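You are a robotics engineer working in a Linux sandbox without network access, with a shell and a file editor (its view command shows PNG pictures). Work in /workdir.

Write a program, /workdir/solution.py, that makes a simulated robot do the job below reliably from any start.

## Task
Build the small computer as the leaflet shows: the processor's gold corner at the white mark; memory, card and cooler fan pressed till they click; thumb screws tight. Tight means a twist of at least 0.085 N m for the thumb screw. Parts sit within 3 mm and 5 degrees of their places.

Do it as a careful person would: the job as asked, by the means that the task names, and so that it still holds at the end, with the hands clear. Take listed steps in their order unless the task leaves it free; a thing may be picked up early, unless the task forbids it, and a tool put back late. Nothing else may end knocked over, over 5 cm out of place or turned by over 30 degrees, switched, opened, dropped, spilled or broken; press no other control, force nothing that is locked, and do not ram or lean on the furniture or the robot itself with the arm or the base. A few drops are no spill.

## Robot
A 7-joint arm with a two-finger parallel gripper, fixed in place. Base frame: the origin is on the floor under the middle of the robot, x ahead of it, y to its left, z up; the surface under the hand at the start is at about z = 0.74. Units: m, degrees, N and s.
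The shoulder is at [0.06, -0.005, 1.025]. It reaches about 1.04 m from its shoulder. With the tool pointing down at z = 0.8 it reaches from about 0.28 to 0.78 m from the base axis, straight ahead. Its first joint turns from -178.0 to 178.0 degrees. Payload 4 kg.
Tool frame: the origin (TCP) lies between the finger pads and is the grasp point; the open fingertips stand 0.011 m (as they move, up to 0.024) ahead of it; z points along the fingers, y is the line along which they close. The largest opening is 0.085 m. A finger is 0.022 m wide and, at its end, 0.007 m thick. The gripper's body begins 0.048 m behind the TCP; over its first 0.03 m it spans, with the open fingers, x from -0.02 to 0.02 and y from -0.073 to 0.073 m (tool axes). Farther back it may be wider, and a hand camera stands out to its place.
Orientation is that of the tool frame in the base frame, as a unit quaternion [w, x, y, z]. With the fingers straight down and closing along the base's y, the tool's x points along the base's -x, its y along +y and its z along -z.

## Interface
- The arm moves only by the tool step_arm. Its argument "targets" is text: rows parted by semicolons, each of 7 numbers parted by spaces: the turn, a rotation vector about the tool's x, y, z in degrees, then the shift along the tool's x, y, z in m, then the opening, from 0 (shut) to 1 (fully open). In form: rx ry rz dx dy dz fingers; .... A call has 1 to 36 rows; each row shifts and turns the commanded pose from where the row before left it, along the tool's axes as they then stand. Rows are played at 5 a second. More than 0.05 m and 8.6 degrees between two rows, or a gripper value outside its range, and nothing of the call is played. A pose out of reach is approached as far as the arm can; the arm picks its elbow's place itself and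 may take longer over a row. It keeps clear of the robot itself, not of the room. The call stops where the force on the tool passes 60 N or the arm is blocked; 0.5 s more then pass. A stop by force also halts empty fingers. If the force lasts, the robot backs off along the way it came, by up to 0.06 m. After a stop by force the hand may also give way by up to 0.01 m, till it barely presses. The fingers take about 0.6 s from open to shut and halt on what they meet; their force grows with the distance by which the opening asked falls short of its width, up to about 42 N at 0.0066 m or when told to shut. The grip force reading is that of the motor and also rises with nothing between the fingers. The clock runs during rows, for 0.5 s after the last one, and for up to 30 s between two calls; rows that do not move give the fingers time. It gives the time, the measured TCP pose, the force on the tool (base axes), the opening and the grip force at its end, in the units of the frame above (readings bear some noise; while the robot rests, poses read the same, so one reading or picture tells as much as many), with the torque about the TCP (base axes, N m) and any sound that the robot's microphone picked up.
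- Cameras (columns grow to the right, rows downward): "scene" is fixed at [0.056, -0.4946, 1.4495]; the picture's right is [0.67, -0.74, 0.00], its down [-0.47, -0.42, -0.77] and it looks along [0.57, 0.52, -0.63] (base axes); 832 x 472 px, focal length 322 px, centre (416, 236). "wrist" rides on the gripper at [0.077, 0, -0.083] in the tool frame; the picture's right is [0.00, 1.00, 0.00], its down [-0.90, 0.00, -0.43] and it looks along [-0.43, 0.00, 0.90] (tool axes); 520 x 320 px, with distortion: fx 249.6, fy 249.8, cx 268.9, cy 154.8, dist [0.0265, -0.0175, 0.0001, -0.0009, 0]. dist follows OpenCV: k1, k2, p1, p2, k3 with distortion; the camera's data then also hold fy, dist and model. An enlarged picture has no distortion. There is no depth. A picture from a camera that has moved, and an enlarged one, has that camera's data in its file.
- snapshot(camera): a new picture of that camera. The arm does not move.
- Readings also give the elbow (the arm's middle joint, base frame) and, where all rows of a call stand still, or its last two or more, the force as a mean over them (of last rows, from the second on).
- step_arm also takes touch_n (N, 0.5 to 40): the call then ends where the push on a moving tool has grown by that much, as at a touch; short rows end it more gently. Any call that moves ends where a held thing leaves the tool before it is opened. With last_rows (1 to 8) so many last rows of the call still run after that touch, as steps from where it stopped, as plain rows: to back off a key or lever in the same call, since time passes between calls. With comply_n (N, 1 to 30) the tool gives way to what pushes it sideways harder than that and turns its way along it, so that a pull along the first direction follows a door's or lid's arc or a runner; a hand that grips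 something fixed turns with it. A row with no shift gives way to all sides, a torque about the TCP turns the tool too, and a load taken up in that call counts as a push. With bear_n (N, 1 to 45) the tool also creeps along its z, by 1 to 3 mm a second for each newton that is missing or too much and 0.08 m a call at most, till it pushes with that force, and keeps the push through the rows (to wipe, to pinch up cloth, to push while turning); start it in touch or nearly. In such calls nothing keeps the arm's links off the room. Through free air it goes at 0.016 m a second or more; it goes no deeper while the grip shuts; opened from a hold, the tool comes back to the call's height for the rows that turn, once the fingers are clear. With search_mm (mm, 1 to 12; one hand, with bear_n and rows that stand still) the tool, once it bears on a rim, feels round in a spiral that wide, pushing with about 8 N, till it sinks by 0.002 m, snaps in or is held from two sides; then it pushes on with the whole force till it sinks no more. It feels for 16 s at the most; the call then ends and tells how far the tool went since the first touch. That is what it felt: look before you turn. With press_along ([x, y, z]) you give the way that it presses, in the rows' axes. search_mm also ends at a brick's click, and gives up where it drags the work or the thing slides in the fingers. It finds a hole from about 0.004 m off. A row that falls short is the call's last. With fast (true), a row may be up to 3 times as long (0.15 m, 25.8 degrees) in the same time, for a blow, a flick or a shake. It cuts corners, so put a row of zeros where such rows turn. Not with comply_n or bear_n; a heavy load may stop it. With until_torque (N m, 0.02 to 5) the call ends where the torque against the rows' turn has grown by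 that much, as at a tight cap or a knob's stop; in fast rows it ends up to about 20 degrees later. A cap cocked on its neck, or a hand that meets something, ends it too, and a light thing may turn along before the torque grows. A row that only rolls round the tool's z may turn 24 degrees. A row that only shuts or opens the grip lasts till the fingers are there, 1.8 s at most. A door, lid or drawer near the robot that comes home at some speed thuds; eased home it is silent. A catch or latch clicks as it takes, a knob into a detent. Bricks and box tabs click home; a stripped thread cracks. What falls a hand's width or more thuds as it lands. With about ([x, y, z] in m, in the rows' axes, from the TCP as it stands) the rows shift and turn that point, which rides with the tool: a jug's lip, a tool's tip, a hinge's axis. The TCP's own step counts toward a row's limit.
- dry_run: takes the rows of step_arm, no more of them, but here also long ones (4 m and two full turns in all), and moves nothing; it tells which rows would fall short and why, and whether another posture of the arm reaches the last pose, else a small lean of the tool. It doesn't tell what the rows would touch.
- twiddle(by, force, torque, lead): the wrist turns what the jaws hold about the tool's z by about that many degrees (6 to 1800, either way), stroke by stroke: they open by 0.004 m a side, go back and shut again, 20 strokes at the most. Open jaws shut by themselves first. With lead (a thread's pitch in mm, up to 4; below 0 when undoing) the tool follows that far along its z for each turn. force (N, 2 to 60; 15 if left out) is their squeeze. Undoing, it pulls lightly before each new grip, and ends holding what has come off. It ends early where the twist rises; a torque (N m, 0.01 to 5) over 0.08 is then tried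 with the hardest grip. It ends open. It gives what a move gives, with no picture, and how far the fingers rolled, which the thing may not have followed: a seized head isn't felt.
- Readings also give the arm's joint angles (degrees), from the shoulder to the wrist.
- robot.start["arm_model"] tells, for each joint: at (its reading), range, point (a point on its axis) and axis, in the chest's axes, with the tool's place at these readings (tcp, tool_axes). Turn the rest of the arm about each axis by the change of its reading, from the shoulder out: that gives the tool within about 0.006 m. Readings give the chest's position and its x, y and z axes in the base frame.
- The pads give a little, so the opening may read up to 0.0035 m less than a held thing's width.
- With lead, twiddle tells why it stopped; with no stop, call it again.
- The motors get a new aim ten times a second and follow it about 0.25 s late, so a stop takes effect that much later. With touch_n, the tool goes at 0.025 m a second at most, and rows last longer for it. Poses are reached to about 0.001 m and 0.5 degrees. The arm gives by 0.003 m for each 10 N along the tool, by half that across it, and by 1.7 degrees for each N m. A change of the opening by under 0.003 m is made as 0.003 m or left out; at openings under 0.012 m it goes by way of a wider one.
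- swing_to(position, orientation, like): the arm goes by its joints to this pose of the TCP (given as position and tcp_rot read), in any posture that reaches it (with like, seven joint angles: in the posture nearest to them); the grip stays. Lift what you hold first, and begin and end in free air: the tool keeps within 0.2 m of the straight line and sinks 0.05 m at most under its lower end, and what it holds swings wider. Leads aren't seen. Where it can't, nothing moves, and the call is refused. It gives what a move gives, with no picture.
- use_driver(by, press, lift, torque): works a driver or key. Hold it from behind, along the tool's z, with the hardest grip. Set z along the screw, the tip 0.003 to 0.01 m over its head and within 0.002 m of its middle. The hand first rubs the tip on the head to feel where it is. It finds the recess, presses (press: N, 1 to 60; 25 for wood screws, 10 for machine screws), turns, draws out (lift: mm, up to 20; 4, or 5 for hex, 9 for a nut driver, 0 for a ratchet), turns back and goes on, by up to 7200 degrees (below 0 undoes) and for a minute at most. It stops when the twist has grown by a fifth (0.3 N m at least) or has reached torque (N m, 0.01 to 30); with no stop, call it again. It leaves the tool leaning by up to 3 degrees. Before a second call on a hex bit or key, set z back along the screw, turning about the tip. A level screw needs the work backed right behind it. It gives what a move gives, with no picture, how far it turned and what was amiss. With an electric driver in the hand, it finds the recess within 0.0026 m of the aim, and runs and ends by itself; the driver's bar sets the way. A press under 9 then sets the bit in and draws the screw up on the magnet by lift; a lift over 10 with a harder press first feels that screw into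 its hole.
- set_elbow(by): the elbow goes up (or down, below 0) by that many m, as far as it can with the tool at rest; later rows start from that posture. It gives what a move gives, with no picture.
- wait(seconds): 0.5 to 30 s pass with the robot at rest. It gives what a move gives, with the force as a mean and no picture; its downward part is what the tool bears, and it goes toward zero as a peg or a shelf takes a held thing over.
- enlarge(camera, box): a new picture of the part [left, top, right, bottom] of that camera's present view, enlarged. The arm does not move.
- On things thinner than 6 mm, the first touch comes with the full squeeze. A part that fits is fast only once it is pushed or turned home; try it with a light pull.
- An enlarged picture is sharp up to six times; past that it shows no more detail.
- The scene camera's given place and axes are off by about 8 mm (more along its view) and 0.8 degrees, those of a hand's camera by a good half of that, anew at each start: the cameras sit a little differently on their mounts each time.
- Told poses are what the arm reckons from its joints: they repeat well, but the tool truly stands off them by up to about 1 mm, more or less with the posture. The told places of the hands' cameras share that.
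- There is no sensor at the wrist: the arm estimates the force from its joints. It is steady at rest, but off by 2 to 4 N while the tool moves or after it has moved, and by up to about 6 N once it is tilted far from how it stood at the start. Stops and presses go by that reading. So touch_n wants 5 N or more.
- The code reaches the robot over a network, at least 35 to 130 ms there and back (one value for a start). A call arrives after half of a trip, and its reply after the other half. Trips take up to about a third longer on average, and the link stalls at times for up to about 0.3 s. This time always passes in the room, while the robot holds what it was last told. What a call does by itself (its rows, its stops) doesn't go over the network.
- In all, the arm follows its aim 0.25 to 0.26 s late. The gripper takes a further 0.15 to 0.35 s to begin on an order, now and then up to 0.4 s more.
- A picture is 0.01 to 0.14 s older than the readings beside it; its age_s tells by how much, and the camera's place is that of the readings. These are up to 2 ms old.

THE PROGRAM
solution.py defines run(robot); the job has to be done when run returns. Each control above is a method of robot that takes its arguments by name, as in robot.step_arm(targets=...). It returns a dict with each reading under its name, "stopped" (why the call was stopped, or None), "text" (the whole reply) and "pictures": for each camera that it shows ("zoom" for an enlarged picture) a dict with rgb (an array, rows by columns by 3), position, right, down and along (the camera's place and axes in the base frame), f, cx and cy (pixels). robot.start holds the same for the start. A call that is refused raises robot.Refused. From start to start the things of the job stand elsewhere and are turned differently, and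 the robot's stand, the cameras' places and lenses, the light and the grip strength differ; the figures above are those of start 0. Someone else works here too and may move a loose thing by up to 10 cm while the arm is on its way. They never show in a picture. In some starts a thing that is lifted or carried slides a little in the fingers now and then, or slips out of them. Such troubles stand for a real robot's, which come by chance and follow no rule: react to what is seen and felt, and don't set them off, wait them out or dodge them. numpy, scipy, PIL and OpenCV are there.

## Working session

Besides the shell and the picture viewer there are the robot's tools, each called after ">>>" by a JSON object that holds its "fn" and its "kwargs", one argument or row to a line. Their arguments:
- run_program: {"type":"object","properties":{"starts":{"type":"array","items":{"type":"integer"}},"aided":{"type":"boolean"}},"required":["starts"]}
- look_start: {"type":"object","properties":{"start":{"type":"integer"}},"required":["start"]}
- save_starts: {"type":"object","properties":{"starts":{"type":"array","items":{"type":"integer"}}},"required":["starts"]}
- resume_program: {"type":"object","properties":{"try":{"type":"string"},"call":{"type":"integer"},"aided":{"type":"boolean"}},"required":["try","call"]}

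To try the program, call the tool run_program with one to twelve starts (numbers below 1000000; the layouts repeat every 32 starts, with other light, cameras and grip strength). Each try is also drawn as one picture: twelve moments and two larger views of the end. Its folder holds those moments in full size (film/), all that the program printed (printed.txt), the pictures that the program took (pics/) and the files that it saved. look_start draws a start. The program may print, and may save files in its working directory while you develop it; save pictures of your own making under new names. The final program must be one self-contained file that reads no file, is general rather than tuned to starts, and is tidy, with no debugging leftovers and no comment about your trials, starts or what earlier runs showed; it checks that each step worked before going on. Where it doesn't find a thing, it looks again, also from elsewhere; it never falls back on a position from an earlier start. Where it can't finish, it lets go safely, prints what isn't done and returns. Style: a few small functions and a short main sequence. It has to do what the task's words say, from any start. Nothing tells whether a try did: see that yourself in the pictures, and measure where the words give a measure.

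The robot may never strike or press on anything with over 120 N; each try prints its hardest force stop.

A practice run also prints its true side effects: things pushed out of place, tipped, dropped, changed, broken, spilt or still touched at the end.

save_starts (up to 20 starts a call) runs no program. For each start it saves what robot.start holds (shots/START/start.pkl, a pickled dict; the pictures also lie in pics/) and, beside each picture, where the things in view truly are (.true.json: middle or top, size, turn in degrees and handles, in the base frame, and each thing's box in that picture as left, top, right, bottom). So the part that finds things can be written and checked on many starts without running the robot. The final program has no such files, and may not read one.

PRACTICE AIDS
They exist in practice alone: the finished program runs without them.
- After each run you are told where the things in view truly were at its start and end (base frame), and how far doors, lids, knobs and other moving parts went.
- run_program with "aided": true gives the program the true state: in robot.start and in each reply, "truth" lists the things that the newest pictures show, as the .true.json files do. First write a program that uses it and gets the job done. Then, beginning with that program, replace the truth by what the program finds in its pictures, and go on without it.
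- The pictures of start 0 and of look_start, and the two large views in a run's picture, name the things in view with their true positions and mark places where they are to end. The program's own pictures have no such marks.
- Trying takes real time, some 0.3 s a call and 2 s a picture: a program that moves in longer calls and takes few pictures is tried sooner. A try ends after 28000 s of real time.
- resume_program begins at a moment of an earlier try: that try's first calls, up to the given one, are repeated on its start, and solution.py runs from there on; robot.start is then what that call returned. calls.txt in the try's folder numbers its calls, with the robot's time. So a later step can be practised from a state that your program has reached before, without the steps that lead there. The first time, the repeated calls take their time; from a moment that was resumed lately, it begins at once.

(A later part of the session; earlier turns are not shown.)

```bash
cd /workdir && cat src/a_base.py src/b_models.py
```

```text
"""Builds the small computer in the order of its leaflet.

Every part is described by a few coloured prisms. Parts are found, and measured
on the table, in the hand and in their places, by fitting those prisms to
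pictures of the hand camera. Lengths are in mm, angles in degrees, and a pose
is a 4 x 4 matrix.
"""
from collections import namedtuple
from contextlib import suppress
from functools import lru_cache
from itertools import product

import cv2
import numpy as np
from scipy.optimize import least_squares
from scipy.spatial.distance import cdist
from scipy.spatial.transform import Rotation

TABLE_Z, FLOOR_Z = 740.0, 748.0
SHOULDER = np.array([60.0, 0.0, 1025.0])


# ---------------------------------------------------------------- geometry

def frame(x=0.0, y=0.0, z=0.0, rx=0.0, ry=0.0, rz=0.0):
    """The pose with this shift and this rotation vector."""
    pose = np.eye(4)
    pose[:3, :3] = Rotation.from_rotvec([rx, ry, rz], degrees=True).as_matrix()
    pose[:3, 3] = x, y, z
    return pose


def offsets(pose):
    """The six numbers from which frame() makes this pose."""
    return np.r_[pose[:3, 3], Rotation.from_matrix(pose[:3, :3]).as_rotvec(degrees=True)]


inv = np.linalg.inv
norm = np.linalg.norm


def moved(pose, points):
    return np.asarray(points) @ pose[:3, :3].T + pose[:3, 3]


def wrapped(angle):
    return (angle + 180.0) % 360.0 - 180.0


def yaw_of(pose):
    return np.degrees(np.arctan2(pose[1, 0], pose[0, 0]))


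def bearing(point):
    return np.degrees(np.arctan2(point[..., 1] - SHOULDER[1], point[..., 0] - SHOULDER[0]))


def raised(pose, height):
    return frame(z=height) @ pose


Solid = namedtuple("Solid", "normals limits starts ends colour")


def prism(corners, z0, z1, colour):
    """An upright solid on a convex, counter-clockwise outline."""
    corners = np.array(corners, float)
    sides = np.roll(corners, -1, 0) - corners
    out = np.c_[sides[:, 1], -sides[:, 0]] / norm(sides, axis=1)[:, None]
    low, high = (np.c_[corners, np.full(len(corners), z)] for z in (z0, z1))
    return Solid(normals=np.r_[np.c_[out, np.zeros(len(out))], [[0, 0, 1], [0, 0, -1]]],
                 limits=np.r_[(out * corners).sum(1), z1, -z0],
                 starts=np.r_[high, low, low],
                 ends=np.r_[np.roll(high, -1, 0), np.roll(low, -1, 0), high],
                 colour=np.array(colour, float))


def box(x0, x1, y0, y1, z0, z1, colour):
    (x0, x1), (y0, y1) = sorted((x0, x1)), sorted((y0, y1))
    return prism([(x0, y0), (x1, y0), (x1, y1), (x0, y1)], z0, z1, colour)


def disc(x, y, radius, z0, z1, colour, sides=20):
    turn = np.arange(sides) * 2 * np.pi / sides
    return prism(np.c_[x + radius * np.cos(turn), y + radius * np.sin(turn)], z0, z1, colour)


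def placed(solids, pose):
    """The solids, carried to the pose."""
    return [Solid(normals, solid.limits + normals @ pose[:3, 3], moved(pose, solid.starts), moved(pose, solid.ends),
                  solid.colour) for solid in solids for normals in [solid.normals @ pose[:3, :3].T]]


def corners(solids, pose=np.eye(4)):
    return moved(pose, np.concatenate([solid.starts for solid in solids]))


def extent(solids, pose=np.eye(4)):
    """The low and the high corner of the box round the solids."""
    points = corners(solids, pose)
    return np.array([points.min(0), points.max(0)])


def middle_of(solids):
    return extent(solids).mean(0)


def footprint(solids, pose):
    return cv2.convexHull(corners(solids, pose)[:, :2].astype(np.float32))


def edge_points(solids, spacing=4.0):
    starts, ends = corners(solids), np.concatenate([solid.ends for solid in solids])
    return np.concatenate([np.linspace(a, b, 2 + int(min(norm(b - a) / spacing, 100))) for a, b in zip(starts, ends)])


def distance(points, solids):
    """Roughly how far the nearest of a set of points lies outside the solids; for several sets, for each."""
    columns = np.ascontiguousarray(np.swapaxes(points, -1, -2))
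    return np.min([(solid.normals @ columns - solid.limits[:, None]).max(-2).min(-1) for solid in solids], 0, initial=np.inf)


# ---------------------------------------------------------------- the parts

TABLE = np.array([160.0, 165.0, 155.0])
GREEN, LEAF, MINT, TEAL = (52, 82, 52), (80, 132, 88), (82, 158, 108), (120, 139, 137)
BLUE, AZURE, PURPLE, RED, PINK = (55, 76, 130), (58, 97, 165), (145, 100, 143), (182, 62, 53), (148, 86, 77)
YELLOW, GOLD, BRASS, BRONZE = (245, 205, 70), (200, 175, 100), (205, 165, 65), (105, 85, 48)
BLACK, DARK, SHADED, STEEL, GREY = (50, 48, 45), (94, 93, 92), (135, 130, 120), (160, 150, 135), (165, 166, 164)
SILVER, CREAM, WHITE, GLARE = (200, 197, 190), (205, 192, 168), (232, 227, 217), (400, 390, 370)
BOTH = (-1, 1)
SIDEWAYS = frame(rx=90) @ frame(ry=90)


def guides(x, y, a, b, along_a, along_b, height, colour):
    """Four angles, 3 thick, round the corners of a rectangle with half sides a and b."""
    return [solid for i in BOTH for j in BOTH for solid in (
        box(x + i * a, x + i * (a + 3), y + j * (b + 3), y + j * (b - along_b), 0, height, colour),
        box(x + i * a, x + i * (a - along_a), y + j * b, y + j * (b + 3), 0, height, colour))]


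def funnel(pose, inner, outer, length, height, chamfer, colour):
    """Two walls along the pose's x, bevelled towards the gap between them."""
    shape = [(inner, 0), (outer, 0), (outer, height), (inner + chamfer, height), (inner, height - chamfer)]
    return [solid for turn in (0, 180)
            for solid in placed([prism(shape, -length, length, colour)], pose @ frame(rz=turn) @ SIDEWAYS)]


def slot(pose, length, post_height, colour):
    return [*funnel(pose, 1, 3.65, length, 7.4, 1.2, colour),
            *funnel(pose @ frame(rz=90), length, length + 3.6, 3.65, post_height, 1.55, CREAM)]


SCREW_HOLES = ((-145, -67.5), (9, 53.5), (53, -40))
CASE_PINS = ((10, -68.5), (-145, 86.5))
CASE = [
    box(-158, 158, -99, 99, -2.7, 0, GREY), box(-158, 158, 96, 99, 0, 62, GREY), box(-158, 158, -99, -96, 0, 16, GREY),
    *(box(side * 155, side * 158, -99, 99, 0, 16, GREY) for side in BOTH),
    *(disc(x, y, 5, 0, 8, BRASS, 6) for x, y in SCREW_HOLES + CASE_PINS),
    *(disc(x, y, 2.1, 0, 8.02, BLACK, 6) for x, y in SCREW_HOLES),
    *(disc(x, y, 2, 0, 12.6, BRASS, 10) for x, y in CASE_PINS),
    disc(-68, 9.5, 6, 0, 8, BLACK), *(box(33, 73, y, y + 8, 0, 8, GREY) for y in (-6, 74)),
    *guides(53, 38, 21.6, 54.6, 11, 11, 15.5, GREY), *guides(121, 22, 28.6, 70.6, 12, 12, 10.5, GREY),
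    *guides(53, -80, 30.6, 8.1, 8, 8.1, 24, BLACK)]

BOARD = [
    box(-85, 85, -85, 85, -1.6, 0, GREEN), prism([(-17.1, -13.1), (-0.8, -13.1), (-17.1, 3.3)], 0, 0.02, WHITE),
    *(disc(x, y, radius, 0, z, colour) for x, y in ((-77, 77), (77, 44), (-77, -77), (78, -78))
      for radius, z, colour in ((5.1, 0.02, GOLD), (2.5, 0.04, DARK))),
    *(box(x0, x1, 65, 84, 0, z, colour) for x0, x1, z, colour in (
        (-49, -33, 26, STEEL), (-30, -14, 16, STEEL), (-10, 22, 13, BLUE), (26, 42, 26, STEEL), (47, 60, 22, PINK))),
    *(disc(x, y, 3.2, 0, 7.5, WHITE, 12) for x, y in (
        *((-14 + 9 * k, 55) for k in range(6)), (-44, 46), (-44, 29), (-44, 20), (62, -12), (62, -21))),
    *(box(-50.05 + 3.73 * k, -48.35 + 3.73 * k, -20, 4, 0, 20, BLACK) for k in range(7)),
    box(-9, 37, -5, 41, 0, 2.9, BLACK), box(-2.9, 30.9, 1.1, 34.9, 0, 3, BRONZE), box(8.8, 19.2, 10.8, 25.2, 0, 3.1, BLACK),
    *(disc(x, 18, 2, 0, 18.4, STEEL, 10) for x in (-20, 48)), box(72.2, 81.8, -25.6, 17.6, 0, 11, CREAM),
    *slot(frame(6, -38), 66.95, 12.9, BLUE), *slot(frame(6, -60), 66.95, 12.9, BLUE), *slot(frame(-68, 36, rz=90), 22.6, 8.9, CREAM)]

SCREW = [disc(0, 0, 6.95, 18.1, 30, RED), disc(0, 0, 4.5, 7.9, 18.1, RED), disc(0, 0, 2.05, 1, 7.9, STEEL, 10)]
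PROCESSOR = [box(-18.9, 18.9, -18.8, 18.8, 0, 1.2, GREEN), box(-16.75, 16.75, -9.05, 9.05, 0, 1.8, CREAM),
             box(-14.8, 14.8, -15.3, 15.3, 0, 4.2, CREAM), prism([(-14.1, -14.45), (-3, -14.45), (-14.1, -3.3)], 0, 4.22, YELLOW),
             box(-17, 17, -17, 17, -0.02, 1, BRONZE), box(-5.2, 5.2, -7.2, 7.2, -0.04, 1, BLACK)]
HEATSINK = [box(-27, 27, -27, 27, 0, 4, DARK), box(-40.7, 40.7, -6.9, 6.9, 0, 2.8, SILVER),
            *(box(-27, 27, 6.5 * k - 1.05, 6.5 * k + 1.05, 0, 28, SILVER) for k in range(-4, 5)),
            *(disc(side * 34, 0, 2.8, 0, 2.82, DARK) for side in BOTH),
            *(disc(side * 20, side * 20, 1.9, 20, 31.6, CREAM, 10) for side in BOTH)]
COOLER = [box(-25, 25, -25, 25, 0, 15, BLACK), disc(0, 0, 9.2, 0, 15.2, MINT)]
CARD = [box(-0.75, 0.75, -44, 44, 8, 48, LEAF), box(0, 0.77, -26, 18, 35.7, 43.8, WHITE),
        box(-0.75, 0.75, -24, 20, 0, 9, LEAF), box(-0.77, 0.77, -23.3, 19.2, 0.1, 4.2, GOLD),
        box(0, 13, 24, 44, 12, 27, STEEL), box(0, 5, -38, -16, 12, 29.8, BLACK), box(0, 2.9, 2, 16, 14, 23.8, BLACK)]
MEMORY = [box(-66.6, 66.6, -0.68, 0.68, 0, 30, GREEN), box(-62.1, 62.1, -2.5, 2.5, 9, 31, AZURE),
          box(-56, -10, -2.52, 0, 13, 27.3, WHITE), box(-64.6, 64.6, -0.7, 0.7, 0.2, 3.4, GOLD)]
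POWER = [box(-27.9, 27.9, -69.9, 69.9, 0, 42, SILVER), box(-22, 22, -62.2, -30.1, 0, 42.02, YELLOW),
         box(-22, 22, -24.2, 16.1, 0, 42.02, WHITE), *(box(-20, 20, 26.1 + 6 * k, 29.1 + 6 * k, 0, 42.02, BLACK) for k in range(7))]
CAGE = [box(-20.9, 20.9, -53.9, 53.9, 0, 3, BLACK), box(-9, 9, -87.3, -53, 0, 2, TEAL), disc(0, -78, 2.8, 0, 2.02, GREY),
        *funnel(frame(), 50.8, 54.1, 17.9, 46, 1.55, TEAL),
        *(wall for x in (-12.5, 12.5) for wall in funnel(frame(x, rz=90), 5.35, 8.55, 54.05, 46, 1.55, TEAL)),
        *(box(side * 21, side * 21.1, 12 * k - 42.1, 12 * k - 37.1, 13.8, 35.9, BLACK) for side in BOTH for k in range(7))]
DRIVE = [box(-4.63, 4.63, -49.8, 49.8, 0.3, 70, BLACK), box(0, 4.65, -48.2, 48.2, 2, 69.3, GREY),
         box(0, 4.67, -35, 35, 8, 50, WHITE), box(0, 4.67, -35, 35, 50, 63.5, PURPLE),
         box(-3.3, -1, -49.82, 0, 16, 50, GOLD)]
FAN = [box(-30, 30, -7.5, 7.5, 0, 60, WHITE), *placed([
    disc(0, 30, 28, -7.52, 7.52, SHADED), disc(0, 30, 12, -7.54, 7.54, WHITE), disc(0, 30, 11, 0, 7.56, GREY)], frame(rx=90))]
LEAFLET = placed([box(-210, 210, 0, 3, 0, 297, GLARE)], frame(y=-96, z=2, rx=-27))
LEAFLET_SPACE = placed([prism([(-100, 0), (97, 0), (42, 270)], -212, 212, WHITE)], SIDEWAYS)
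TABLE_TOP = [box(-620, 700, -250, 500, -40, -8, TABLE)]
SURROUNDINGS = [box(-900, -600, -600, 900, -8, 900, WHITE), box(690, 900, -250, 900, -8, 300, WHITE)]

# The fingers may close on a handle, a box, across the named axes, reaching down its sides by one of the depths.
Handle = namedtuple("Handle", "bounds across depths")
# A part lies on the table turned by one of its sides. On its stand it waits in the seats, whose slots also take it
# in other poses. Which way round it is shows best from the heading called front.
Kind = namedtuple("Kind", "solids handles sides symmetry stand seats slots front", defaults=(1, [], [frame()], [], None))
UP, OVER = [frame()], [frame(ry=180)]
ON_X, ON_Y = ([frame(ry=90 * side) for side in BOTH], [frame(rx=90 * side) for side in BOTH])
KINDS = {
    "mainboard": Kind(BOARD, [Handle((-50, -26, -20, 4, 0, 20), "xy", (16, 11))], UP, 1,
                      [box(-62, 62, -62, 62, 0, 14, DARK)], [frame(z=15.6)], UP),
    "power unit": Kind(POWER, [Handle((-28, 28, -70, 70, 0, 42), "xz", (24, 17))], UP + ON_X + OVER),
    "memory": Kind(MEMORY, [Handle((-62, 62, -2.5, 2.5, 9, 31), "y", (14, 11)), Handle((-62, 62, -2.5, 2.5, 0, 31), "z", (4.5,))],
                   ON_Y, 1, [box(-55, 55, -30, 30, 0, 13, DARK)], [frame(y=y, z=5) for y in (-16, 16)],
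                   UP + [frame(z=70.1) @ side @ frame(z=-15.5) for side in ON_X], 90),
    "thumb screw": Kind(SCREW, [Handle((-7, 7, -7, 7, 18, 30), "y", (9, 12.5)), Handle((-7, 7, -7, 7, 0.5, 30), "z", (11,))],
                        [frame(z=7, ry=90), frame(z=7, ry=127.5)] + OVER, 12,
                        [box(-60, 60, -18, 18, 0, 16, DARK)], [frame(x=x, z=8) for x in (-42, 0, 42)], UP),
    "cooler fan": Kind(COOLER, [Handle((-25, 25, -25, 25, 0, 15), "yz", (11,))], UP + OVER + ON_X[:1], 4),
    "processor": Kind(PROCESSOR, [Handle((-14.8, 14.8, -15.4, 15.4, 1.2, 4.2), "y", (2.8,)),
                                  Handle((-18.8, 18.8, -18.8, 18.8, 0, 1.2), "yx", (3.8,))],
                      UP + OVER + [frame(rx=75) @ frame(rz=turn) for turn in range(0, 360, 90)], 1,
                      [box(-25, 25, -25, 25, 0, 3.2, DARK), box(-12, 12, -12, 12, 0, 14, DARK)], [frame(z=14)], UP),
    "cage": Kind(CAGE, [Handle((-21, 21, -54, 54, 0, 46), "xz", (22, 15))], UP + ON_X + OVER),
    "drive": Kind(DRIVE, [Handle((-4.7, 4.7, -50, 50, 0, 70), "x", (18, 13, 9, 7)), Handle((-4.7, 4.7, -50, 50, 0, 70), "z", (8.5,))],
                  ON_X + UP + ON_Y, 1, [box(-31, 31, -40, 40, 0, 23, DARK)], [frame(x=x, z=5) for x in (-17, 17)],
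                  UP + [frame(z=49.8) @ side @ frame(z=-35) for side in ON_Y], 0),
    "card": Kind(CARD, [Handle((-0.75, 0.75, -44, 44, 8, 48), "x", (15, 11)), Handle((0.75, 13, 24, 44, 12, 27), "yz", (11, 8)),
                        Handle((-0.75, 0.75, -24, 20, 0, 48), "z", (6,))], ON_X, 1, [box(-14, 14, -25, 35, 0, 12, DARK)],
                 [frame(y=-0.5, z=4.8, ry=2.2)], [frame(ry=-2.2), frame(ry=-2.2) @ frame(0, 29, 45.2, rx=90)], 0),
    "heatsink": Kind(HEATSINK, [Handle((-27, 27, -27, 27, 0, 28), "yxz", (16,))], UP + ON_Y[:1] + OVER, 2),
    "case fan": Kind(FAN, [Handle((-30, 30, -7.5, 7.5, 0, 60), "yxz", (20, 13))], UP + ON_Y + ON_X + OVER, front=90)}

# A part goes to its place on its host. It meets guides at the entry height above that place. Below the seated
# height it only waits for its fastening; for the snug length before that, it goes on only under a push.
Step = namedtuple("Step", "name host place entry seated fastening snug", defaults=(None, 0))
STEPS = [
    Step("mainboard", "case", frame(-67.5, 9.4, 9.6), 8, 2.6),
    Step("thumb screw", "case", frame(*SCREW_HOLES[0], 1.6), 9, 7.2, "screw"),
    Step("thumb screw", "case", frame(*SCREW_HOLES[1], 1.6), 9, 7.2, "screw"),
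    Step("processor", "mainboard", frame(14, 18, 3), 4, 2.6),
    Step("heatsink", "mainboard", frame(14, 18, 7.1), 15, 5),
    Step("cooler fan", "heatsink", frame(0, 0, 28), 6.5, 4, "click"),
    Step("card", "mainboard", frame(-68, 38, 2.2), 7, 3.6, "click"),
    Step("memory", "mainboard", frame(6, -38, 2.2), 11, 6.8, "click", 3.7),
    Step("memory", "mainboard", frame(6, -60, 2.2), 11, 6.8, "click", 3.7),
    Step("power unit", "case", frame(121, 22, 0), 13, 5),
    Step("cage", "case", frame(53, 38, 8), 10, 4),
    Step("thumb screw", "case", frame(*SCREW_HOLES[2], 2), 9, 7.2, "screw"),
    Step("case fan", "case", frame(53, -80, 0), 26, 8),
    Step("drive", "cage", frame(-12.5, 0, 3), 43, 8),
    Step("drive", "cage", frame(12.5, 0, 3), 43, 8)]


def turns_of(name):
    """The turns that leave a part as it was."""
    return [frame(rz=turn) for turn in range(0, 360, 360 // KINDS[name].symmetry)]


def lying(name, side):
    """The part over the origin, turned by the side and lifted by its shift off the plane z = 0."""
    low, high = extent(KINDS[name].solids, side)
    return frame(*-(low + high)[:2] / 2, side[2, 3] - low[2]) @ side


# ---------------------------------------------------------------- the hand

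PAD_EDGE = [(11, -37.5), (11, -3.6), (10.5, -1.8), (9.2, -0.5), (7.4, 0)]
PAD = PAD_EDGE + [(-x, z) for x, z in PAD_EDGE[::-1]]


def fingertip(width):
    """How far ahead of the TCP the fingers end at this opening."""
    return 11 + np.sqrt(57.15 ** 2 - (width / 2 - 5) ** 2) - 43.15


def pads(width):
    pad = placed([prism(PAD, 0, 1.5, BLACK), prism(PAD, 1.5, 6.6, DARK)], frame(0, -width / 2, fingertip(width), rx=90))
    return pad + placed(pad, frame(rz=180))


def pad_points(tools, widths):
    """Points on the ends of the pads, for each of the tool's poses and openings."""
    x, z, y, side = np.array([(*corner, y, side) for corner in PAD + [(0, 0)] for y in (0, 6.6) for side in BOTH]).T
    points = np.stack(np.broadcast_arrays(x, side * (y + widths[:, None] / 2), z + fingertip(widths)[:, None], 1), 1)
    return np.swapaxes(tools[:, :3] @ points, 1, 2)


def gripper(width):
    """The gripper behind its pads, in the tool's frame."""
    y, z = width / 2, fingertip(width)
    backing = [(y + 5, z - 53), (y + 32, z - 53), (y + 30, z - 45), (y + 13, z - 10), (y + 11, z - 5), (y + 5, z - 5)]
    links = [(5, -95), (64, -95), (max(y + 32.5, 64.5), -60), (y + 32, z - 47), (y + 15, z - 38), (y + 1, z - 38)]
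    finger = placed([prism(backing, -8, 8, BLACK), prism(links, -19, 19, BLACK)], SIDEWAYS)
    return [*finger, *placed(finger, frame(rz=180)), disc(0, 0, 46, -330, -78, BLACK, 12)]


def hand(width):
    return pads(width) + gripper(width)


CAMERAS = [box(40, 103, -17, 17, -118, -75, BLACK), box(0, 82, -48, 48, -178, -135, WHITE)]
```

```bash
cd /workdir && cat src/c_vision.py src/d_detect.py
```

```text
# ---------------------------------------------------------------- measuring in pictures

def camera_pose(data):
    pose = frame(*1000 * np.array(data["position"]))
    pose[:3, :3] = Rotation.from_matrix(np.c_[data["right"], data["down"], data["along"]]).as_matrix()
    return pose


class Picture:
    """An undistorted picture, with the camera's pose as told and as corrected by its mount."""

    def __init__(self, data, mount, blockers=()):
        self.rgb = data["rgb"].astype(np.float32)
        self.focal, self.centre = data["f"], np.array([data["cx"], data["cy"]]) - 0.5
        self.told = camera_pose(data)
        self.pose, self.blockers = self.told @ mount, list(blockers)

    def pixels(self, points):
        """Where points, given in the camera's frame, appear."""
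        return self.centre + self.focal * points[..., :2] / np.maximum(points[..., 2:], 1.0)

    def rays(self, pixels):
        return np.c_[(pixels - self.centre) / self.focal, np.ones(len(pixels))]

    def inside(self, pixels, margin):
        return ((pixels > margin) & (pixels < np.array(self.rgb.shape[1::-1]) - 1 - margin)).all(-1)


def sampled(image, pixels):
    pixels = pixels.astype(np.float32)
    return cv2.remap(image, pixels[..., 0], pixels[..., 1], cv2.INTER_LINEAR, borderMode=cv2.BORDER_REPLICATE)


def plain_view(camera, radius):
    """An empty picture from this camera pose that just takes in a ball round the origin."""
    return Picture(dict(rgb=np.zeros((400, 400, 3)), f=190 * norm(camera[:3, 3]) / radius, cx=200, cy=200, position=camera[:3, 3] / 1000,
                        right=camera[:3, 0], down=camera[:3, 1], along=camera[:3, 2]), frame())


def shading(normals):
    return 0.7 + 0.3 * normals[..., 2:]


def trace(things, camera, rays):
    """Depth, shaded colour and normal of what each ray meets first among (solids, pose) pairs."""
    depth, colour, normal = np.full(len(rays), np.inf), np.tile(TABLE, (len(rays), 1)), np.zeros((len(rays), 3))
    for solids, pose in things:
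        eye = inv(pose) @ camera
        along = rays @ eye[:3, :3].T
        for solid in solids:
            slope = along @ solid.normals.T + 1e-12
            reach = (solid.limits - solid.normals @ eye[:3, 3]) / slope
            entries = np.where(slope < 0, reach, -np.inf)
            entry = entries.max(1)
            hit = (entry > 0) & (entry < depth) & (entry < np.where(slope > 0, reach, np.inf).min(1))
            depth[hit] = entry[hit]
            normal[hit] = solid.normals[entries[hit].argmax(1)] @ pose[:3, :3].T
            colour[hit] = solid.colour * shading(normal[hit])
    return depth, colour, normal


Outline = namedtuple("Outline", "picture points across contrast")


def outline(picture, solids, pose, around=(), spacing=7.0):
    """Points on the edges that a part shows, with the direction and colour step across each."""
    view = inv(picture.pose) @ pose
    starts, ends = (np.concatenate([getattr(s, end) for s in solids]) for end in ("starts", "ends"))
    span = picture.pixels(moved(view, ends)) - picture.pixels(moved(view, starts))
    length = norm(span, axis=1) + 1e-6
    count = np.minimum(np.diff(np.floor(np.cumsum(np.r_[0, length]) / spacing)), 150).astype(int)
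    edge = np.repeat(np.arange(len(count)), count)
    share = (np.arange(len(edge)) - np.repeat(np.cumsum(count) - count, count) + 0.5) / count[edge]
    points = starts[edge] + (ends - starts)[edge] * share[:, None]
    across = (span[:, ::-1] * [1, -1] / length[:, None])[edge]
    seen = moved(view, points)
    pixels = picture.pixels(seen)
    things = [(solids, pose), *around]
    keep = np.flatnonzero(picture.inside(pixels, 4))
    keep = keep[trace(things + picture.blockers, picture.pose, picture.rays(pixels[keep]))[0] > seen[keep, 2] - 0.2]
    (_, left, facing), (_, right, other) = (
        trace(things, picture.pose, picture.rays(pixels[keep] + side * across[keep])) for side in (-1.2, 1.2))
    step = np.log(right / left)
    shows = (norm(step, axis=1) > 0.1) | (norm(facing - other, axis=1) > 0.7)
    contrast = (right - left) / (norm(right - left, axis=1)[:, None] + 1e-6) * (norm(step, axis=1) > 0.75)[:, None]
    return Outline(picture, points[keep][shows], across[keep][shows], contrast[shows])


def edge_strength(step, contrast):
    """How strong a colour step is; where the model foretells its sign, only that sign counts."""
    return np.where(contrast.any(-1), np.maximum((step * contrast).sum(-1), 0), norm(step, axis=-1))


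def edge_scores(line, pixels, blur):
    """For each row of candidate pixels, the summed evidence that the outline lies there."""
    image = line.picture.rgb
    smooth = cv2.GaussianBlur(image, (0, 0), blur)
    ahead, behind = (sampled(smooth, pixels + side * blur * line.across) for side in (1, -1))
    strength = edge_strength(ahead - behind, line.contrast.astype(np.float32)) / ((ahead + behind).mean(-1) + 40)
    return (strength / (strength + 0.12)).sum(1)


def edge_gaps(line, pixels, reach):
    """How far across the outline the best edge near each point lies, and how much it counts."""
    steps = np.arange(-np.ceil(2 * reach) - 1.5, np.ceil(2 * reach) + 2)
    smooth = cv2.GaussianBlur(line.picture.rgb, (0, 0), 0.7)
    path = pixels[:, None] + steps[:, None] * line.across[:, None]
    profile = np.mean([sampled(smooth, path + k * line.across[:, None, ::-1] * [1, -1]) for k in (-1.5, 0, 1.5)], 0)
    strength = edge_strength(np.diff(profile, axis=1), line.contrast[:, None])
    before, middle, after = strength[:, :-2], strength[:, 1:-1], strength[:, 2:]
    gaps = steps[1:-2] + 0.5 + 0.5 * (before - after) / np.minimum(before - 2 * middle + after, -1e-6)
    clear = middle / (profile[:, 1:-2].mean(-1) + 40)
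    weight = (middle > before) * (middle >= after) * clear ** 2 / (clear ** 2 + 0.03 ** 2) * np.exp(-(gaps / reach) ** 2)
    best = (np.arange(len(pixels)), weight.argmax(1))
    return np.where(weight[best] > 0, gaps[best], 0), weight[best]


def rates(project, values):
    """The change of projected pixels for each of the values."""
    here = project(values)
    return np.stack([(project(values + 0.01 * unit) - here) / 0.01 for unit in np.eye(len(values))], -1)


def refine(lines, projections, spread, reaches=(3, 2, 1.5, 1.2, 1.2)):
    """Values, with the prior spread given, that bring the outlines onto edges; and the share that matches."""
    values = np.zeros(len(spread))
    for reach in reaches:
        matrix = np.diag(1 / np.maximum(spread, 1e-4) ** 2)
        pull, weights = -matrix @ values, []
        for line, project in zip(lines, projections):
            gaps, weight = edge_gaps(line, project(values), reach)
            rate = np.einsum("nij,ni->nj", rates(project, values), line.across)
            matrix += rate.T @ (rate * weight[:, None])
            pull += rate.T @ (gaps * weight)
            weights.append(weight)
        values = values + np.linalg.solve(matrix, pull)
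    return values, np.mean(np.concatenate(weights))


def search(lines, projections, spread):
    """The values within the spread that score best, by ever finer random sampling."""
    zero, random = np.zeros(len(spread)), np.random.default_rng(0)
    linear = [(project(zero), rates(project, zero)) for project in projections]
    swing = max(np.sqrt(((rate * spread) ** 2).sum((1, 2)).mean()) for _, rate in linear)
    best, scale = zero[None], 1.0
    while scale == 1.0 or scale * swing > 3:
        count = 1500 if scale == 1.0 else 500
        tries = np.r_[best, best[random.integers(len(best), size=count)]
                      + random.uniform(-1, 1, (count, len(spread))) * spread * scale]
        tries = np.clip(tries, -1.3 * spread, 1.3 * spread)
        scores = 0
        for line, (pixels, rate) in zip(lines, linear):
            few = slice(None, None, 1 + len(pixels) // 300)
            thin = Outline(line.picture, *(part[few] for part in line[1:]))
            scores += few.step * edge_scores(thin, pixels[few] + np.einsum("nij,kj->kni", rate[few], tries),
                                             max(1.0, scale * swing / 10))
        best, scale = tries[np.argsort(-scores)[:12]], scale / 2.5
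    return best[0]


def fit(pictures, solids, pose, spread, around=(), pivot=None):
    """The pose of a part near the given one, and the share of its edges that the pictures confirm.

    The spread tells how far off the pose may be along and about the axes of the pivot, by default level ones.
    """
    if pivot is None:
        pivot = frame(*extent(solids, pose).mean(0), rz=yaw_of(pose))
    spread, inner = np.array(spread, float), inv(pivot) @ pose
    solids = placed(solids, inner)
    for stage in ("wide", "narrow", "fine"):
        lines = [line for line in (outline(p, solids, pivot, around) for p in pictures) if len(line.points) > 8]
        if not lines:
            return pose, 0.0
        projections = [lambda values, line=line, view=inv(line.picture.pose) @ pivot:
                       line.picture.pixels(moved(view @ frame(*values), line.points)) for line in lines]
        if stage == "fine":
            values, match = refine(lines, projections, np.minimum(spread, 1.0))
        else:
            values = search(lines, projections, spread if stage == "wide" else spread / 5)
        pivot = pivot @ frame(*values)
    return pivot @ inner, match


def calibrate(sightings, mount):
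    """Where the camera truly sits on the hand, from (picture, solids, pose, fixed) sightings of one thing and the pads."""
    marks = []
    for picture, solids, pose, fixed in sightings:
        points = outline(picture, solids, pose, spacing=40).points
        marks.append((picture, points, picture.pixels(moved(inv(picture.pose) @ pose, points)), pose if fixed is None else fixed))
    loose = [k for k, sighting in enumerate(sightings) if sighting[3] is None]

    def misses(values):
        camera, shifts = mount @ frame(*values[:6]), values[12:].reshape(-1, 6)
        poses = {k: marks[loose[0]][3] @ frame(*values[6:12]) @ frame(*shift) for k, shift in zip(loose, shifts)}
        errors = [(picture.pixels(moved(inv(picture.told @ camera) @ poses.get(k, pose), points)) - pixels).ravel()
                  * 5 / np.sqrt(len(points)) for k, (picture, points, pixels, pose) in enumerate(marks)]
        level = (marks[loose[0]][3] @ frame(*values[6:12]))[:2, 2] / 0.001
        return np.concatenate([*errors, (shifts / [0.3, 0.3, 0.3, 0.05, 0.05, 0.05]).ravel(), level])

    return mount @ frame(*least_squares(misses, np.zeros(12 + 6 * len(loose)), loss="soft_l1").x[:6])


# ---------------------------------------------------------------- finding things on the table

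CELL, LEVEL = 2.5, 6.0


def tone(rgb):
    """Colours in a scale where hue counts more than brightness."""
    logs = np.log(np.asarray(rgb, np.float32) + 20)
    return logs - 0.5 * logs.mean(-1, keepdims=True)


def pixel_grid(low, high, count):
    return np.stack(np.meshgrid(*np.linspace(low, high, count).T), -1).reshape(-1, 2)


def top_outline(solids):
    """Some 150 points on the edges that a thing shows from above, and the direction across each."""
    line = outline(plain_view(frame(z=2e4, rx=180), np.abs(corners(solids)).max()), solids, frame(), spacing=3)
    few = np.linspace(0, len(line.points) - 1, 150).astype(int)
    return line.points[few], np.degrees(np.arctan2(-line.across[few, 1], line.across[few, 0]))


def edge_field(image):
    """At every other pixel, the doubled direction across an edge, as a vector that is the longer the clearer the edge."""
    dx, dy = (cv2.Sobel(image, -1, *order)[..., :3] for order in ((1, 0), (0, 1)))
    field = cv2.GaussianBlur(np.dstack([part @ np.ones(3, np.float32) for part in (dx * dx - dy * dy, 2 * dx * dy)]), (0, 0), 0.7)[::2, ::2]
    return field / (norm(field, axis=2, keepdims=True) + 0.5)


class Chart:
    """The edges that several pictures show over a rectangle of the table, height by height."""

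    def __init__(self, pictures, origin, size):
        self.pictures, self.origin, self.layers = pictures, origin, {}
        self.columns, self.rows = (int(side / CELL) for side in size)
        self.images = []
        for picture in pictures:
            size = picture.rgb.shape[1::-1]
            hidden = trace(picture.blockers, picture.pose, picture.rays(pixel_grid([0, 0], size, 80)))[0] < np.inf
            clear = cv2.erode(1 - hidden.reshape(80, 80).astype(np.float32), None, borderValue=0)
            self.images.append(np.dstack([np.log(cv2.GaussianBlur(picture.rgb, (0, 0), 0.6) + 30), cv2.resize(clear, size)]))

    def layer(self, level):
        """For each of twelve directions, how well the pictures agree on an edge at this height."""
        if level not in self.layers:
            total, seen = 0, 0.3
            for picture, image in zip(self.pictures, self.images):
                view = inv(picture.pose) @ self.origin @ frame(z=level * LEVEL)
                lens = np.c_[np.diag([picture.focal] * 2 + [0])[:, :2], [*picture.centre, 1]]
                flat = cv2.warpPerspective(image, lens @ (view[:3, [0, 1, 3]] * [CELL / 2, CELL / 2, 1]),
                                           (2 * self.columns, 2 * self.rows), flags=cv2.INTER_LINEAR | cv2.WARP_INVERSE_MAP)
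                weight = flat[::2, ::2, 3:] ** 4
                total, seen = total + weight * edge_field(flat), seen + weight
            turn = np.radians(30 * np.arange(12))
            self.layers[level] = np.moveaxis(total / seen @ [np.cos(turn), np.sin(turn)] * 100, 2, 0).astype(np.int16)
        return self.layers[level]

    def candidates(self, solids, taken, count):
        """The likeliest poses of a thing, away from the (solids, pose) pairs already taken."""
        points, across = top_outline(solids)
        radius, levels = norm(points[:, :2], axis=1).max(), np.round(points[:, 2] / LEVEL).astype(int)
        rim = int(radius / CELL) + 2
        cells = np.stack(np.meshgrid(np.arange(self.columns), np.arange(self.rows), [0]), -1).reshape(-1, 3) * CELL
        free = np.ones((self.rows, self.columns), np.uint8)
        for other, pose in taken:
            cv2.fillConvexPoly(free, np.round(footprint(other, inv(self.origin) @ pose) / CELL).astype(np.int32), 0)
        layers = {level: np.pad(self.layer(level) * free, ((0, 0), (rim, rim), (rim, rim))) for level in set(levels)}
        yaws = np.linspace(0, 360, 4 * int(max(radius, 40) / 2.5), endpoint=False)
        scores = np.zeros((len(yaws), self.rows, self.columns), np.int16)
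        for score, yaw in zip(scores, yaws):
            spots = np.round(moved(frame(rz=yaw), points)[:, :2] / CELL).astype(int) + rim
            for (x, y), level, direction in zip(spots, levels, np.round((across + yaw) / 15).astype(int) % 12):
                score += layers[level][direction, y:y + self.rows, x:x + self.columns]
        best = scores.max(0)
        peaks = np.flatnonzero(best == cv2.dilate(best, np.ones((9, 9))))
        return [self.origin @ frame(*cells[k], rz=yaws[scores.reshape(len(yaws), -1)[:, k].argmax()])
                for k in peaks[np.argsort(-best.flat[peaks])[:count]]]


def colour_errors(picture, solids, poses):
    """How ill each of a thing's possible poses explains the colours at the spots where these poses differ."""
    extent = np.concatenate([picture.pixels(corners(solids, inv(picture.pose) @ pose)) for pose in poses])
    pixels = pixel_grid(extent.min(0), extent.max(0), 110)
    traces = [trace([(solids, pose)], picture.pose, picture.rays(pixels)) for pose in poses]
    nearest = np.min([depth for depth, _, _ in traces], 0)
    keep = picture.inside(pixels, 1) & (nearest < trace(picture.blockers, picture.pose, picture.rays(pixels))[0])
    telling = norm(np.ptp([tone(colour[keep]) for _, colour, _ in traces], axis=0), axis=1) > 0.25
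    if telling.sum() < 30:
        return np.ones(len(poses))
    seen = tone(sampled(cv2.GaussianBlur(picture.rgb, (0, 0), 1.0), pixels[None, keep])[0])
    misses = [seen - tone(colour[keep]) for _, colour, _ in traces]
    light = np.median(np.mean(misses, 0)[~telling], 0) if (~telling).sum() > 100 else 0
    return np.array([np.minimum(((miss[telling] - light) ** 2).sum(1), 1).mean() for miss in misses])
```

```bash
cd /workdir && cat src/e_motion.py src/f_bench.py
```

```text
# ---------------------------------------------------------------- the arm

FULL_OPENING, UPPER_ARM, FOREARM, WRIST_TO_TCP = 85.3, 420.8, 314.4, 309.5
CAMERA_TILT = 25.4
STILL = np.zeros(6)


class Trouble(Exception):
    """A step did not work."""


class Slipped(Trouble):
    """The part has left the fingers."""


class Refusal(Trouble):
    """The robot does not take an order."""


def hand_pose(point, heading, pitch=0.0):
    """The tool pointing down, its camera towards the heading, pitched about the closing line."""
    return frame(*point, rz=heading) @ frame(rx=180) @ frame(ry=pitch)


def heading_of(tool):
    return np.degrees(np.arctan2(tool[..., 1, 0] + tool[..., 0, 1], tool[..., 0, 0] - tool[..., 1, 1]))


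def lean_of(tool):
    return np.degrees(np.arctan2(norm(tool[..., :2, 2], axis=-1), -tool[..., 2, 2]))


def pose_terms(tool):
    """The tool's position, the level rotation vector by which it leans, and its heading without that lean."""
    axis = np.cross([0, 0, -1], tool[:3, 2])
    return np.r_[tool[:3, 3], axis / (norm(axis) + 1e-12) * lean_of(tool), heading_of(tool)]


def wrist_of(tool):
    return tool[..., :3, 3] - WRIST_TO_TCP * tool[..., :3, 2]


def wrist_roll(tool):
    """About the angle of the last joint in this pose, with the elbow up."""
    return wrapped(heading_of(tool) - bearing(wrist_of(tool)))


def reachable(tool):
    """Whether the arm takes this pose with the elbow up and some room left in its joints."""
    wrist = wrist_of(tool) - SHOULDER
    span, out = norm(wrist, axis=-1), norm(wrist[..., :2], axis=-1)
    slope = np.arctan2(wrist[..., 2], out) - np.arccos(
        np.clip((span ** 2 + FOREARM ** 2 - UPPER_ARM ** 2) / (2 * span * FOREARM), -1, 1))
    bend = np.cos(slope) * (wrist[..., :2] * tool[..., :2, 2]).sum(-1) / out + np.sin(slope) * tool[..., 2, 2]
    return (span > 248) & (span < UPPER_ARM + FOREARM - 8) & (out > 110) & (bend > np.cos(np.radians(110)))


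class Arm:
    """Moves the tool, takes pictures and keeps the latest readings."""

    def __init__(self, robot):
        self.robot, self.opening, self.clicked = robot, FULL_OPENING, False
        self.read(robot.start)
        self.lens = robot.start["pictures"]["wrist"]
        self.camera, self.mount = inv(self.tool) @ camera_pose(self.lens), frame()

    def read(self, reply):
        self.stopped, self.joints = reply["stopped"], reply["joint angles"]
        self.tool = frame(*1000 * np.array(reply["position"]))
        self.tool[:3, :3] = Rotation.from_quat(np.roll(reply["tcp_rot"], -1)).as_matrix()
        self.width, self.elbow = 1000 * reply["gripper_width"], 1000 * np.array(reply["elbow"])
        self.force = np.array(reply.get("mean force", reply["wrist_force"]), float)
        self.clicked |= any(sound in str(reply.get("heard")) for sound in ("click", "snap"))
        if self.stopped and "left the tool" in self.stopped:
            raise Slipped("it slipped out of the fingers")

    def call(self, control, **arguments):
        try:
            self.read(getattr(self.robot, control)(**arguments))
        except self.robot.Refused as refusal:
            raise Refusal("the robot refused: %s" % refusal) from refusal

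    def play(self, steps, **options):
        """Plays steps, each the six offsets in the tool's frame, until one stops."""
        rows = [" ".join("%.6f" % value for value in (*step[3:], *step[:3] / 1000, min(self.opening / FULL_OPENING, 1)))
                for step in steps]
        for first in range(0, len(rows), 36):
            self.call("step_arm", targets=";".join(rows[first:first + 36]), **options)
            if self.stopped:
                return

    def path(self, goals, pace=36.0):
        """The poses on the way from goal to goal, turning so that the last joint stays within its range."""
        poses, roll = [self.tool], self.joints[6] + wrapped(wrist_roll(self.tool) - self.joints[6])
        for goal in goals:
            start = pose_terms(poses[-1])
            change = pose_terms(goal) - start
            swing = wrapped(bearing(wrist_of(goal)) - bearing(wrist_of(poses[-1])))
            change[6] = wrist_roll(goal) - roll + swing if abs(wrapped(change[6])) > 15 else wrapped(change[6])
            roll += change[6] - swing
            count = int(np.ceil(max(norm(change[:3]) / pace, (norm(change[3:6]) + abs(change[6])) / 6.5, 0.1)))
            share = np.arange(1, count + 1) / count
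            poses += [frame(*terms[:6]) @ hand_pose([0, 0, 0], terms[6])
                      for terms in start + np.outer(share - 0.04 * np.sin(2 * np.pi * share), change)]
        return poses

    def go(self, *goals, pace=36.0, rest=2, **options):
        poses = self.path(goals, pace)
        self.play([offsets(inv(a) @ b) for a, b in zip(poses, poses[1:])] + [STILL] * rest, **options)

    def is_at(self, goal):
        error = offsets(inv(self.tool) @ goal)
        return not self.stopped and norm(error[:3]) < 8 and norm(error[3:]) < 6

    def move(self, *goals, **options):
        """Goes through free air."""
        self.go(*goals, **options)
        if not self.is_at(goals[-1]):
            raise Trouble("the arm did not get where it should")

    def align(self, goal):
        """Goes through free air and takes out most of what the joints' friction leaves over."""
        unloaded = self.force
        self.move(goal, pace=12.0)
        for _ in range(4):
            error = offsets(inv(self.tool) @ goal)
            if (np.abs(error) < 0.5).all() or norm(self.force - unloaded) > 12:
                return
            self.move(self.tool @ frame(*0.6 * error))

    def shift(self, vector, pace, rest=1, **options):
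        """Shifts the commanded pose by a vector in the base frame."""
        count = int(np.ceil(norm(vector) / pace + 1e-6))
        self.play([np.r_[self.tool[:3, :3].T @ vector / count, 0, 0, 0]] * count + [STILL] * rest, **options)

    def is_caught(self):
        """Tries whether what the fingers hold is kept from moving along their closing line."""
        across = self.tool[:3, 1]
        self.shift(3 * across, 1.5, rest=3)
        start = self.tool
        self.shift(-6 * across, 1.5, rest=3)
        travel = (start - self.tool)[:3, 3] @ across
        self.shift(3 * across, 1.5, rest=2)
        note("travel", travel)  #D
        return travel < 3

    def press(self, push, unloaded, point, target):
        """Presses with a growing force till a click or the push is reached, then lets up.

        The point, given in the tool's frame, is kept over the target, from which the arm's give would drive it outward.
        """
        aim, outward = self.tool[:3, 3], frame(rz=bearing(target))[:3, 0]
        for _ in range(16):
            load = self.force - unloaded
            if self.clicked or load[2] > push - 2 or moved(self.tool, point)[2] < target[2] - 4:
                break
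            deeper = 0.45 * min(push - load[2], 5 + load[2] / 3, 9)
            sideways = (0.6 * (target - moved(self.tool, point)) + 0.15 * load) * [1, 1, 0] - 0.12 * deeper * outward
            self.shift(sideways - [0, 0, deeper], 1.2, rest=3)
            aim = aim + sideways - [0, 0, deeper]
            note("      p", (moved(self.tool, point) - target) @ frame(rz=bearing(target))[:3, :3], (self.force - unloaded) @ frame(rz=bearing(target))[:3, :3])  #D
            if self.stopped:
                return
        self.shift(self.tool[:3, 3] - aim, 5.0, rest=3)

    def grip(self, opening):
        self.opening = opening
        self.play([STILL] * 3)

    def raise_elbow(self):
        """Puts the elbow up again if it has wandered to the side."""
        sideways = frame(rz=bearing(wrist_of(self.tool)))[:3, 1]
        if abs((self.elbow - SHOULDER) @ sideways) > 110:
            self.call("set_elbow", by=0.2)

    def swing(self, goal):
        """Goes by the joints to the goal, and arrives with the elbow up."""
        quaternion = np.roll(Rotation.from_matrix(goal[:3, :3]).as_quat(), 1)
        self.call("swing_to", position=(goal[:3, 3] / 1000).tolist(), orientation=quaternion.tolist(),
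                  like=[float(bearing(goal[:3, 3])), 20, 0, 80, 0, 80, float(wrist_roll(goal))])

    def look(self, points=None, margin=8.0):
        """A picture of the hand camera, enlarged on the points if there are any."""
        size = np.array(self.lens["rgb"].shape[1::-1])
        low, high = np.zeros(2), size
        if points is not None:
            seen = moved(inv(self.tool @ self.camera @ self.mount), points)
            pixels = [self.lens["cx"], self.lens["cy"]] + self.lens["f"] * seen[:, :2] / np.maximum(seen[:, 2:], 1)
            low, high = np.clip([pixels.min(0) - margin, pixels.max(0) + margin], 0, size)
        half = max(*(high - low) / size, 0.17) * size / 2
        middle = np.clip((low + high) / 2, half, size - half)
        reply = self.robot.enlarge(camera="wrist", box=[int(round(v)) for v in (*middle - half, *middle + half)])
        picture = Picture(reply["pictures"]["zoom"], self.mount)
        self.tool = picture.told @ inv(self.camera)
        picture.blockers = [(hand(self.width - 1.2), self.tool)]
        return picture


# ---------------------------------------------------------------- the bench

LOOK_Z, KIT_Z, LANE_Y = 1045.0, 815.0, 20.0
SURVEY_SPOTS = ((-360, -70), (-140, -130), (100, -130), (340, -130), (470, 0), (300, 100), (-60, 60))


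def view_pose(spot, target=None):
    """The tool high over the bench, its camera near the spot and looking straight down or towards the target."""
    heading = bearing(spot)
    outward = frame(rz=heading)[:3, 0]
    for radius in np.arange(np.clip((spot - SHOULDER) @ outward, 350, 750), 340, -10):
        tilt = 0 if target is None else np.degrees(np.arctan2((target - SHOULDER) @ outward - radius, 400)) - 5
        tool = hand_pose([*(SHOULDER + (radius - 34) * outward)[:2], LOOK_Z], heading, CAMERA_TILT + np.clip(tilt, -14, 15))
        if reachable(tool):
            break
    return tool


class Lot:
    """Parts of one kind that wait together: of the kit, on their stand if they have one, or loose ones."""

    def __init__(self, name, pose=None, seats=None):
        self.name, self.kind, self.pose, self.loose = name, KINDS[name], pose, seats is not None
        self.stand, self.seats = ([], seats) if self.loose else (self.kind.stand, list(self.kind.seats))
        self.missed = False

    def give_up(self, seat):
        """Strikes out the part in this seat, and gives its pose."""
        self.seats = [other for other in self.seats if other is not seat]
        return self.pose @ seat

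    def solids(self, but=None):
        return self.stand + [solid for seat in self.seats if seat is not but for solid in placed(self.kind.solids, seat)]


class Bench:
    """What is known of the case, the parts built into it, the kit round it and the part in the hand."""

    def __init__(self, arm, case):
        self.arm, self.case, self.leaflet = arm, case, None
        self.built, self.lots = [("case", CASE, frame())], [Lot(name) for name in KINDS]
        self.load, self.gripped, self.held, self.doubtful = [], None, None, False
        self.lost = None

    def assembly(self):
        return [solid for _, solids, pose in self.built for solid in placed(solids, pose)]

    def things(self, but=None):
        """All that stands on the table, as (solids, pose) pairs."""
        lots = [(lot.solids(), lot.pose) for lot in self.lots if lot is not but and lot.pose is not None and lot.solids()]
        return [(self.assembly(), self.case), *lots, (LEAFLET_SPACE, self.leaflet)]

    def poses_of(self, name):
        """Where the parts of a kind are known to be."""
        waiting = [lot.pose @ seat for lot in self.lots if lot.name == name and lot.pose is not None for seat in lot.seats]
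        return waiting + [self.case @ pose for other, _, pose in self.built if other == name]

    def goal(self, step):
        if isinstance(step.host, Lot):
            return step.host.pose @ step.place
        return self.case @ next(pose for name, _, pose in self.built if name == step.host) @ step.place

    def unwind(self):
        """Rises high and takes the arm's plain posture again, if the arm finds a way there."""
        spot = SHOULDER + moved(frame(rz=bearing(moved(self.case, [0, -100, 0]))), [400, 0, 75])
        self.arm.go(raised(self.arm.tool, max(LOOK_Z - self.arm.tool[2, 3], 0)))
        with suppress(Refusal):
            self.arm.swing(hand_pose(spot, bearing(spot)))

    def route(self, goal):
        """A way that takes the hand and its load over the kit and past the front of the leaflet."""
        start = self.arm.tool
        moving = hand(self.arm.width) + CAMERAS + (placed(self.load, self.held) if self.load else [])
        top = max(KIT_Z, *(extent(*thing)[1, 2] for thing in self.things()[:-1]))
        below = max(tool[2, 3] - extent(moving, tool)[0, 2] for tool in self.arm.path([goal]))
        height = max(top + 25 + below, min(start[2, 3], goal[2, 3]))
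        ends = [raised(tool, max(height - tool[2, 3], 0)) for tool in (start, goal)]
        lane = [frame(*self.case[:3, 1] * min(LANE_Y - moved(inv(self.case), tool[:3, 3])[1], 0)) @ tool for tool in ends]
        return ends[0], *(lane if height < LOOK_Z - 10 else []), ends[1], goal

    def travel(self, goal, rest=2):
        """Goes to the goal, and once more by way of the plain posture if the arm falls short or winds itself up."""
        arm = self.arm
        arm.go(*self.route(goal), rest=rest)
        if not arm.is_at(goal) or abs(arm.joints[2]) > 75 and not self.load:
            note("UNWIND", arm.joints)  #D
            self.unwind()
            arm.move(*self.route(goal), rest=rest)


def sight_pads(arm):
    """The open pads as the camera shows them."""
    solids, picture = pads(arm.width), arm.look()
    picture.blockers = []
    pose, _ = fit([picture], solids, arm.tool, [12, 12, 14, 0, 0, 0])
    picture = arm.look(corners(solids, pose), 20)
    picture.blockers = []
    pose, match = fit([picture], solids, pose, [3, 3, 3, 0.6, 0.6, 0.6])
    return (picture, solids, pose, arm.tool), match


def find_case(arm):
    """Looks round from near the robot till the case is in view."""
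    first = bearing(arm.tool[:3, 3])
    arm.move(raised(arm.tool, 1100 - arm.tool[2, 3]))
    for turn in (0, 35, -35, 70, -70, 15, -15):
        heading = np.clip(first, 20, 55) + turn
        spot = SHOULDER + moved(frame(rz=heading), [380, 0, 70])
        (arm.move if turn else arm.swing)(hand_pose(spot, heading, CAMERA_TILT + 10))
        arm.grip(FULL_OPENING)
        (picture, _, seen, tool), match = sight_pads(arm)
        if match > 0.55:
            arm.mount = arm.mount @ inv(picture.pose) @ frame(*(tool - seen)[:3, 3]) @ picture.pose
        picture = arm.look()
        chart = Chart([picture], frame(*SHOULDER[:2], TABLE_Z, rz=heading - 90) @ frame(-450, 250), (900, 500))
        for pose in chart.candidates(placed(CASE, frame(z=8)), [], 2):
            pose, match = fit([picture], CASE, pose @ frame(z=8), [5, 5, 5, 0.5, 0.5, 2])
            if match > 0.45:
                return pose
    raise Trouble("the case was not found")


def calibrate_camera(arm, case):
    """Finds the camera's true place on the hand by looking at the pads, and at the case from several sides."""
    sightings, pad_sightings = [], []
    for x, y, turn, pitch in ((0, -60, 0, 25), (90, -20, -70, 10), (0, 10, 0, 0), (-90, -20, 70, 10), (0, -60, 0, 25)):
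        arm.move(hand_pose(moved(case, [x, y, 190]), yaw_of(case) + 90 + turn, pitch), rest=4)
        picture = arm.look(corners(CASE, case))
        pose, match = fit([picture], CASE, case, [5, 5, 5, 0.7, 0.7, 1])
        if match > 0.45:
            sightings.append((picture, CASE, pose, None))
        sighting, match = sight_pads(arm)
        if match > 0.6:
            pad_sightings.append(sighting)
    if len(sightings) < 3 or not pad_sightings:
        raise Trouble("the hand camera could not be calibrated")
    arm.mount = calibrate(sightings + pad_sightings, arm.mount)
    pose, _ = fit([arm.look(corners(CASE, case))], CASE, case, [5, 5, 5, 0.7, 0.7, 1])
    return frame(*pose[:2, 3], FLOOR_Z, rz=yaw_of(pose))


def survey(bench, shift=(0, 0)):
    """Looks over the whole bench and notes where the leaflet and the kit stand."""
    arm, pictures = bench.arm, []
    arm.opening = FULL_OPENING
    arm.move(raised(arm.tool, LOOK_Z - arm.tool[2, 3]))
    for spot in SURVEY_SPOTS:
        arm.move(view_pose(moved(bench.case, [*np.add(spot, shift), 0])))
        pictures.append(arm.look())
    if bench.leaflet is None:
        behind = [bench.case @ frame(x, y, -8) for x in (-70, 0, 50) for y in (240, 310)]
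        bench.leaflet, _ = max((fit(pictures, LEAFLET, pose, [60, 50, 0, 0, 0, 16]) for pose in behind), key=lambda f: f[1])

    def confirm(lot, poses, enough):
        best = enough
        for pose in poses:
            nearest = sorted(pictures, key=lambda picture: norm((picture.pose - pose)[:2, 3]))[:3]
            pose, match = fit(nearest, lot.solids(), frame(*pose[:2, 3], TABLE_Z, rz=yaw_of(pose)), [3, 3, 0, 0, 0, 3])
            if match > best:
                lot.pose, best = pose, match
            if match > 0.62:
                return

    waiting = [lot for lot in bench.lots if lot.seats and not lot.loose]
    for lot in waiting:
        known, lot.pose = lot.pose, None
        confirm(lot, [] if known is None else [known], 0.5)
    chart = Chart(pictures, bench.case @ frame(-640, -300, -8), (1380, 720))
    for count, enough in ((2, 0.55), (8, 0.42)):
        for lot in waiting:
            if lot.pose is None:
                confirm(lot, chart.candidates(lot.solids(), bench.things(), count), enough)


def inspect(bench, lot):
    """Looks at a lot from the side that tells which way round it is; tells whether it is there."""
    arm, kind, solids, pose = bench.arm, lot.kind, lot.solids(), lot.pose
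    if kind.front is None:
        view = view_pose(moved(bench.case, [-60, -60, 0]) * 0.2 + pose[:3, 3] * 0.8, pose[:3, 3])
    else:
        face = pose @ frame(rz=kind.front)
        view = min((view_pose(moved(face, [side * 180, 0, 0]), pose[:3, 3]) for side in BOTH), key=lambda tool: (
            abs((inv(face) @ tool @ arm.camera)[0, 3]) < 110, norm(tool[:3, 3] - moved(bench.case, [100, -100, 0]))))
    arm.opening = FULL_OPENING
    bench.travel(view)
    arm.raise_elbow()
    picture = arm.look(corners(solids, pose), 15)
    picture.blockers += bench.things(but=lot)
    poses, matches = zip(*(fit([picture], solids, pose @ frame(rz=turn), [5, 5, 0, 0, 0, 4])
                           for turn in range(0, 360 // kind.symmetry, 90 if lot.name == "processor" else 180)))
    best = np.argmin(colour_errors(picture, solids, poses) / (np.array(matches) + 0.01))
    lot.pose = poses[best] if matches[best] > 0.4 else None
    return lot.pose is not None
```

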